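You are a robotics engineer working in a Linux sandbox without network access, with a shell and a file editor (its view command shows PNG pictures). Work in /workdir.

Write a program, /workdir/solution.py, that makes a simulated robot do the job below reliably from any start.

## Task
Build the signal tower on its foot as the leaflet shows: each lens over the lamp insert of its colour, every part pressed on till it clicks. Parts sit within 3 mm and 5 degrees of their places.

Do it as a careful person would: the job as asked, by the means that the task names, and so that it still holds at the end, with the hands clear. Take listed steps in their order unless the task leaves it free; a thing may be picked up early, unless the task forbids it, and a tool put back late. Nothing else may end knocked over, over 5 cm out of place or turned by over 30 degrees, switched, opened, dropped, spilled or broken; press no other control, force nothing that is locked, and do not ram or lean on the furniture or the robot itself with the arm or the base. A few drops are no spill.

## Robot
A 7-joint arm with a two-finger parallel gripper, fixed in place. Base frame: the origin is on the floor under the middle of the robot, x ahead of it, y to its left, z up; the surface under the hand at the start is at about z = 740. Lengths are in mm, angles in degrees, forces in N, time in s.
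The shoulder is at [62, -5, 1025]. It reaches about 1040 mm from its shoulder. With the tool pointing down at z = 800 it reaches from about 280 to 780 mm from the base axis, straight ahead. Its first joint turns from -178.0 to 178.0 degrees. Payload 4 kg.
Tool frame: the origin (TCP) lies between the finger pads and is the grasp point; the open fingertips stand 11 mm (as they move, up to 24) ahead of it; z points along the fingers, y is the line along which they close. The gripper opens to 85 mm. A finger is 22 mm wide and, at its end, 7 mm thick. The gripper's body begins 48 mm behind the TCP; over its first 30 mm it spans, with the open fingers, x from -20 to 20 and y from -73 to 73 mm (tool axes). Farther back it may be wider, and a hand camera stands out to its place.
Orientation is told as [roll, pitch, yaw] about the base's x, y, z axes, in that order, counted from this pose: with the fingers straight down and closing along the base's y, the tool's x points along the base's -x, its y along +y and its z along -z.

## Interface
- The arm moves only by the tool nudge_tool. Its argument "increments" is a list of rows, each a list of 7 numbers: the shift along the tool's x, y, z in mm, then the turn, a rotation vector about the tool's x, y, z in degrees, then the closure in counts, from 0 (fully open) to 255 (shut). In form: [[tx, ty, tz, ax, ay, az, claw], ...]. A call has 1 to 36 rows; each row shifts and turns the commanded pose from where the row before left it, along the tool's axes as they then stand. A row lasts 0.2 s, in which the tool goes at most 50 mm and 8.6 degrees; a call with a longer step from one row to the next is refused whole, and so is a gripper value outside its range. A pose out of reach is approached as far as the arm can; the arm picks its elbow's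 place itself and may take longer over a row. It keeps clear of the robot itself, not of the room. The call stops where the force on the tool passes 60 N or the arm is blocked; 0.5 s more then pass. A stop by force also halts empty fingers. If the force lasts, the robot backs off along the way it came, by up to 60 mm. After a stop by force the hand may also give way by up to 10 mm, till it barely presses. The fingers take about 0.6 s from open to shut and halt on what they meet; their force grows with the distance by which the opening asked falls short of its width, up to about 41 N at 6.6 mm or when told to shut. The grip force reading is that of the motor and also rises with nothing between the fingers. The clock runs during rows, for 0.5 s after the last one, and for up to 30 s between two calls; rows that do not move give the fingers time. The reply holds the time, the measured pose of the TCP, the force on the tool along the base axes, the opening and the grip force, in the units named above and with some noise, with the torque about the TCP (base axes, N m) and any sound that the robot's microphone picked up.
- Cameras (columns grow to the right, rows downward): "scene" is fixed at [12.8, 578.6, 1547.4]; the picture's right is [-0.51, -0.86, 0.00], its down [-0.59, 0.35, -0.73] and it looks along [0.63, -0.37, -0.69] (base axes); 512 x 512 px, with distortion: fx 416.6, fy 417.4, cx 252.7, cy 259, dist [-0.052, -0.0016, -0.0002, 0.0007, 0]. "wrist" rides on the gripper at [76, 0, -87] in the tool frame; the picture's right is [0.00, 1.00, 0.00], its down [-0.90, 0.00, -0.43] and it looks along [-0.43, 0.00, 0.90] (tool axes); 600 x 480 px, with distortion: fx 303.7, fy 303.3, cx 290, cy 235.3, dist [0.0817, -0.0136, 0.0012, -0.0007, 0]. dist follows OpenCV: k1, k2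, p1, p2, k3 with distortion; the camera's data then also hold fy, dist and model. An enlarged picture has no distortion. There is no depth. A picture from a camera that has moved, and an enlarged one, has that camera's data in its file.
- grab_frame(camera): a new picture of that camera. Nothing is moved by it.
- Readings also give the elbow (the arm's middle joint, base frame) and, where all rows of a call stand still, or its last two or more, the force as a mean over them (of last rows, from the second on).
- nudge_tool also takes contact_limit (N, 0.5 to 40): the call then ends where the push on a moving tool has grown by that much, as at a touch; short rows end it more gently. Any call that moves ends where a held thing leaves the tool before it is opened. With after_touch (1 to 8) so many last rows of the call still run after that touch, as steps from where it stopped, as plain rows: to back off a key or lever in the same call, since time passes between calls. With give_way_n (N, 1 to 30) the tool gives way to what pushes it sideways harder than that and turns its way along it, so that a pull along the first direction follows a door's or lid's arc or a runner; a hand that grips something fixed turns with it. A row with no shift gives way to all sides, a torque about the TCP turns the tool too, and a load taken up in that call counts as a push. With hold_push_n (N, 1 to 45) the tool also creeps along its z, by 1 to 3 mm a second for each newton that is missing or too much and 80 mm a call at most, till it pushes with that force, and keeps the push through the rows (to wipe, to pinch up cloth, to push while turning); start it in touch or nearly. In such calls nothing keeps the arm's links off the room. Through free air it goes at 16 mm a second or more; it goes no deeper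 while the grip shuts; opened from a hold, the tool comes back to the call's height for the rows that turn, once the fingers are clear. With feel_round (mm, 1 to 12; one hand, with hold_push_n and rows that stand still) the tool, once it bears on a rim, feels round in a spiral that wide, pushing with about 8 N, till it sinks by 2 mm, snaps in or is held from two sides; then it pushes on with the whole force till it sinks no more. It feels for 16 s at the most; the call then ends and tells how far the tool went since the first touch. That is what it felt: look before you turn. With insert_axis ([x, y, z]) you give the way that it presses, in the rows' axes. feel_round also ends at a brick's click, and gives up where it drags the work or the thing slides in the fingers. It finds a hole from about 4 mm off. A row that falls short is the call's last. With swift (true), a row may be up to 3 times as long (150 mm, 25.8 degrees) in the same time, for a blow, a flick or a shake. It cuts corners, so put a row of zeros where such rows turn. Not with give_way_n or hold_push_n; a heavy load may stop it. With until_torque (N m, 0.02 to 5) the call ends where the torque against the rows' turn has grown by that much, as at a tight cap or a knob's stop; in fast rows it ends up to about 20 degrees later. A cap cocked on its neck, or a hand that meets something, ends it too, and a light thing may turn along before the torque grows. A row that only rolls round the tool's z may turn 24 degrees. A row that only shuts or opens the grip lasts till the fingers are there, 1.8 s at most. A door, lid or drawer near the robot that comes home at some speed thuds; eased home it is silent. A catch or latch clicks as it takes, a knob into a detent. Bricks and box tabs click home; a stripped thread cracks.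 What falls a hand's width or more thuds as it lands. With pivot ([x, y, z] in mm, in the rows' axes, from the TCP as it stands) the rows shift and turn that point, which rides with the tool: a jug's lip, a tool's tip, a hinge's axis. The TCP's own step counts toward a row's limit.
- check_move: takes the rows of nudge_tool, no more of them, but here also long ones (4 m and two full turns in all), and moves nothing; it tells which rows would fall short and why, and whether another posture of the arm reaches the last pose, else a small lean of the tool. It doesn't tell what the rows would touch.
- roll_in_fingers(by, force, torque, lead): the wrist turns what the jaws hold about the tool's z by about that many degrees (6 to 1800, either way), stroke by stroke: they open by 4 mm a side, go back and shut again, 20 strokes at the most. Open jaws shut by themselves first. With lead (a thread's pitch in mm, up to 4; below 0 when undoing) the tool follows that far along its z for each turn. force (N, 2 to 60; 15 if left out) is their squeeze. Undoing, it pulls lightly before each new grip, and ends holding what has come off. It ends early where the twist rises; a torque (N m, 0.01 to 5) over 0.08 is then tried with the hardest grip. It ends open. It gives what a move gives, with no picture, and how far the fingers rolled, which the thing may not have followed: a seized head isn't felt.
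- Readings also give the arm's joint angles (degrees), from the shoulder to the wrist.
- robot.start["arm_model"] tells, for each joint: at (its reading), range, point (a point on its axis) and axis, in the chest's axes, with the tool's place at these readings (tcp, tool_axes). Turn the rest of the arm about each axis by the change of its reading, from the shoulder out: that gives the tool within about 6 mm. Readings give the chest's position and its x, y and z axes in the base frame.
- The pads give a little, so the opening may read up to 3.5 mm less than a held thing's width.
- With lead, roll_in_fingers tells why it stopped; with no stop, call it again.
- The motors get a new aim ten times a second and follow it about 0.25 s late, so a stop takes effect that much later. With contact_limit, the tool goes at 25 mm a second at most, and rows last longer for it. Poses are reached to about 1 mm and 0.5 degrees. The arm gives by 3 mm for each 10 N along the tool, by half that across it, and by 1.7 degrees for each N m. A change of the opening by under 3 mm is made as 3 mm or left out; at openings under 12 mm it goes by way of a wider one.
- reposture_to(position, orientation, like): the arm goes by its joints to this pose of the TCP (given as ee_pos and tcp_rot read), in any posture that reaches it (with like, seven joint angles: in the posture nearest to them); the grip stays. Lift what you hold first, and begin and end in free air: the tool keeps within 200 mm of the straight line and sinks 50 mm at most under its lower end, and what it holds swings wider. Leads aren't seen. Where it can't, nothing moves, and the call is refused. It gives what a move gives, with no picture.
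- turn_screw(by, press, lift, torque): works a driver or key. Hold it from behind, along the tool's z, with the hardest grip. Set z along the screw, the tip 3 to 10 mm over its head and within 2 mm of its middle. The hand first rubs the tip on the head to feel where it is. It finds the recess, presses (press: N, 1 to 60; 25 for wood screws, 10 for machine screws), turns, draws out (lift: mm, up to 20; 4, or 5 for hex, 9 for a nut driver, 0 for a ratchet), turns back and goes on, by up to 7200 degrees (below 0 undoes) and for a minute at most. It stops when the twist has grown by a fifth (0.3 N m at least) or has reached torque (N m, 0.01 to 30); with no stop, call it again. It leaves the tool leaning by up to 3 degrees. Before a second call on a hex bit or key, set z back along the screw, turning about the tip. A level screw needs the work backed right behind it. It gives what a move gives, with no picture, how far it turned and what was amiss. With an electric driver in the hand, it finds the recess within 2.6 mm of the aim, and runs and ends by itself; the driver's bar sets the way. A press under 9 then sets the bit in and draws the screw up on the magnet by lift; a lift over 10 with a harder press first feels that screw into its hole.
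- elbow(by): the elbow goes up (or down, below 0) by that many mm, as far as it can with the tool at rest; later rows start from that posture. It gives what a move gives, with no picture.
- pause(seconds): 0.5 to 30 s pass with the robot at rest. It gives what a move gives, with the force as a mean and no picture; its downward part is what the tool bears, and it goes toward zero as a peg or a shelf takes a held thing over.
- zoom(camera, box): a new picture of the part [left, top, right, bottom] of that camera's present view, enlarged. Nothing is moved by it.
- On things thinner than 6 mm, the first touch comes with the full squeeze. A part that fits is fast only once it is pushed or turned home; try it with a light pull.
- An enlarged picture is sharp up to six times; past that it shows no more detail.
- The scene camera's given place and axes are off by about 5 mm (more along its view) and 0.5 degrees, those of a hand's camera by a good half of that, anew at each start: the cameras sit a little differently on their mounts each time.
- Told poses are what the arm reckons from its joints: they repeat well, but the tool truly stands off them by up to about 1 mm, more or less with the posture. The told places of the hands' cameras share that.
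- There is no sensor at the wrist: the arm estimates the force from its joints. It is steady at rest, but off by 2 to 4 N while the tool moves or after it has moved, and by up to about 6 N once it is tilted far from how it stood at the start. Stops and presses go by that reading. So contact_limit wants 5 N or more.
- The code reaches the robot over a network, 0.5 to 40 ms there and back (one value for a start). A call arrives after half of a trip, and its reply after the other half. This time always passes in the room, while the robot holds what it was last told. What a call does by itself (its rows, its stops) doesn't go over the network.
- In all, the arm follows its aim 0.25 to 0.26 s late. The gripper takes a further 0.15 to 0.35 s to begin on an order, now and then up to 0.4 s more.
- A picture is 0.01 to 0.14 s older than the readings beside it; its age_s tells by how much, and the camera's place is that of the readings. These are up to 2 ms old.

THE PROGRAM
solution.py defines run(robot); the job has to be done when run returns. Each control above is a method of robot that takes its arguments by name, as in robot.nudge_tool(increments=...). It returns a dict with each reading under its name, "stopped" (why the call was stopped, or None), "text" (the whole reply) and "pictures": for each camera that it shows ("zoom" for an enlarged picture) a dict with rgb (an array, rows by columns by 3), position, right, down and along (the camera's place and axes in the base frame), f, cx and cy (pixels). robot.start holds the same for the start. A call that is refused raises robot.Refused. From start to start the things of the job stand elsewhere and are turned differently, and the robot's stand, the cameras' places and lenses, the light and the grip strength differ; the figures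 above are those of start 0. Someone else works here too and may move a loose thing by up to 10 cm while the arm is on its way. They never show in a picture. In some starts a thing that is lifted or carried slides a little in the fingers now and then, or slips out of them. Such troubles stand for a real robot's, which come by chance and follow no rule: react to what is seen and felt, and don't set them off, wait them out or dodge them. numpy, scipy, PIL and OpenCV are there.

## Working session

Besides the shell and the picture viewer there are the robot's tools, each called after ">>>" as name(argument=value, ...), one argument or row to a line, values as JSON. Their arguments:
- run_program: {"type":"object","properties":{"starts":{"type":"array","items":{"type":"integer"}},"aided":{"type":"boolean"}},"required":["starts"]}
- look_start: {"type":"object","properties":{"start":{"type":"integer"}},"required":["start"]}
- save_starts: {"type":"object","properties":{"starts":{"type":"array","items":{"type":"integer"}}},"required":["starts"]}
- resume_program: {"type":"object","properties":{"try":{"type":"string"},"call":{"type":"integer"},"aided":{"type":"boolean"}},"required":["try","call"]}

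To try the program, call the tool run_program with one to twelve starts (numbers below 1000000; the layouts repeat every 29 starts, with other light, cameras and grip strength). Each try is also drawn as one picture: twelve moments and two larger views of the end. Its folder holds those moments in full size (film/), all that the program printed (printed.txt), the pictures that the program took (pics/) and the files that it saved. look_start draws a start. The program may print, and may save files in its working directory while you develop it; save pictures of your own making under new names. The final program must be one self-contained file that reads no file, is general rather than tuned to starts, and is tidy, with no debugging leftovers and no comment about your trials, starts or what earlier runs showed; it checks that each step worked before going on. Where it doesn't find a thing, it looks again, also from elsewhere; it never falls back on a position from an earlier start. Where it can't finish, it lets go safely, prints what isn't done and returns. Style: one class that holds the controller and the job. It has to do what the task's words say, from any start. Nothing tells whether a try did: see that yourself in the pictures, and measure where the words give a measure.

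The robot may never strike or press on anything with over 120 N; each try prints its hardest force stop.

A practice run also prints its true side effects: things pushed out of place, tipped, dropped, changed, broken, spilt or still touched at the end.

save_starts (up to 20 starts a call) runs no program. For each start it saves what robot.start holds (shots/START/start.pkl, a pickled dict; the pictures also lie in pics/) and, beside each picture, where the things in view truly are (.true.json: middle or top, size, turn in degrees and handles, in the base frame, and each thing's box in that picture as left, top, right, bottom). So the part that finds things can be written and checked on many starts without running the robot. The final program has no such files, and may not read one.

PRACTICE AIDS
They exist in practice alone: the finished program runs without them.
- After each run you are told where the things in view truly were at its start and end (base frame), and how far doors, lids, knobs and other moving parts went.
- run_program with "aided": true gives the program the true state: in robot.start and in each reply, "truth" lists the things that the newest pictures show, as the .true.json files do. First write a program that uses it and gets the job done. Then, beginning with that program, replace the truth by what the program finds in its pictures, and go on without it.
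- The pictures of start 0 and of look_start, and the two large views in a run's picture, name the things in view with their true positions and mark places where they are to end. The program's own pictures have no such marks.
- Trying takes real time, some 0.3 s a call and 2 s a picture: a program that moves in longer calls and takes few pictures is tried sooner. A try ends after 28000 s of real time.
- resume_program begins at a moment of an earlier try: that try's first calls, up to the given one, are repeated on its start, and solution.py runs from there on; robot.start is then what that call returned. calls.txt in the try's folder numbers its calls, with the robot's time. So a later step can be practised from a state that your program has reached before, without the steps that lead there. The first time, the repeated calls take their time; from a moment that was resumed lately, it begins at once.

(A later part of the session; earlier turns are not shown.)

View /workdir/tmp/m1.png

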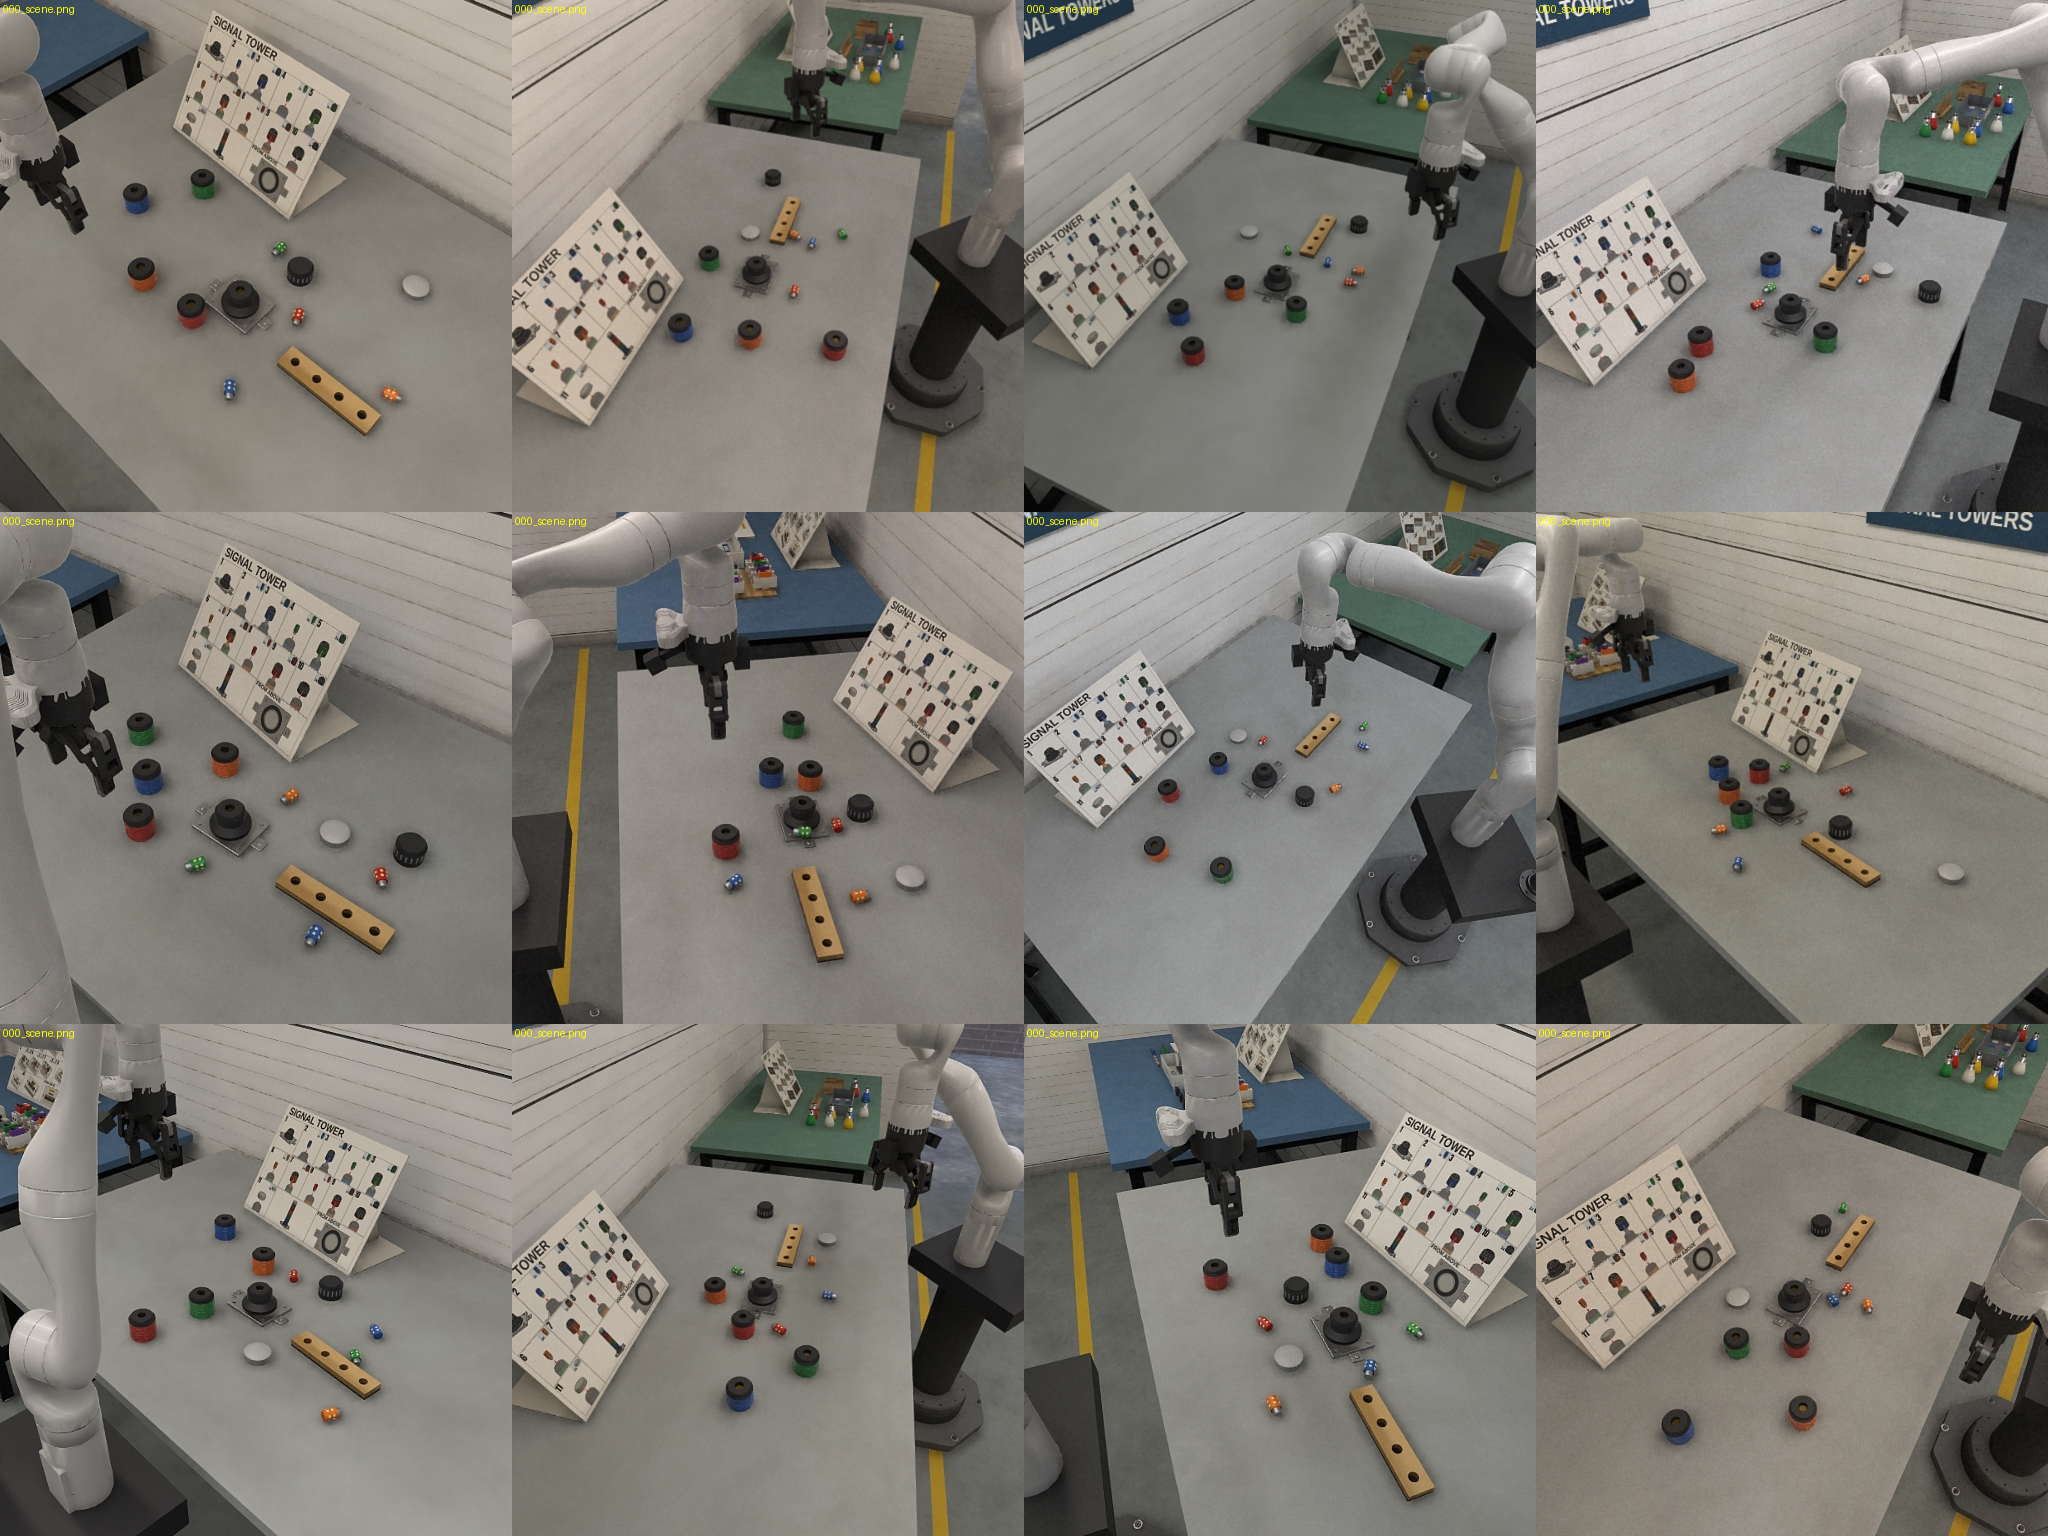

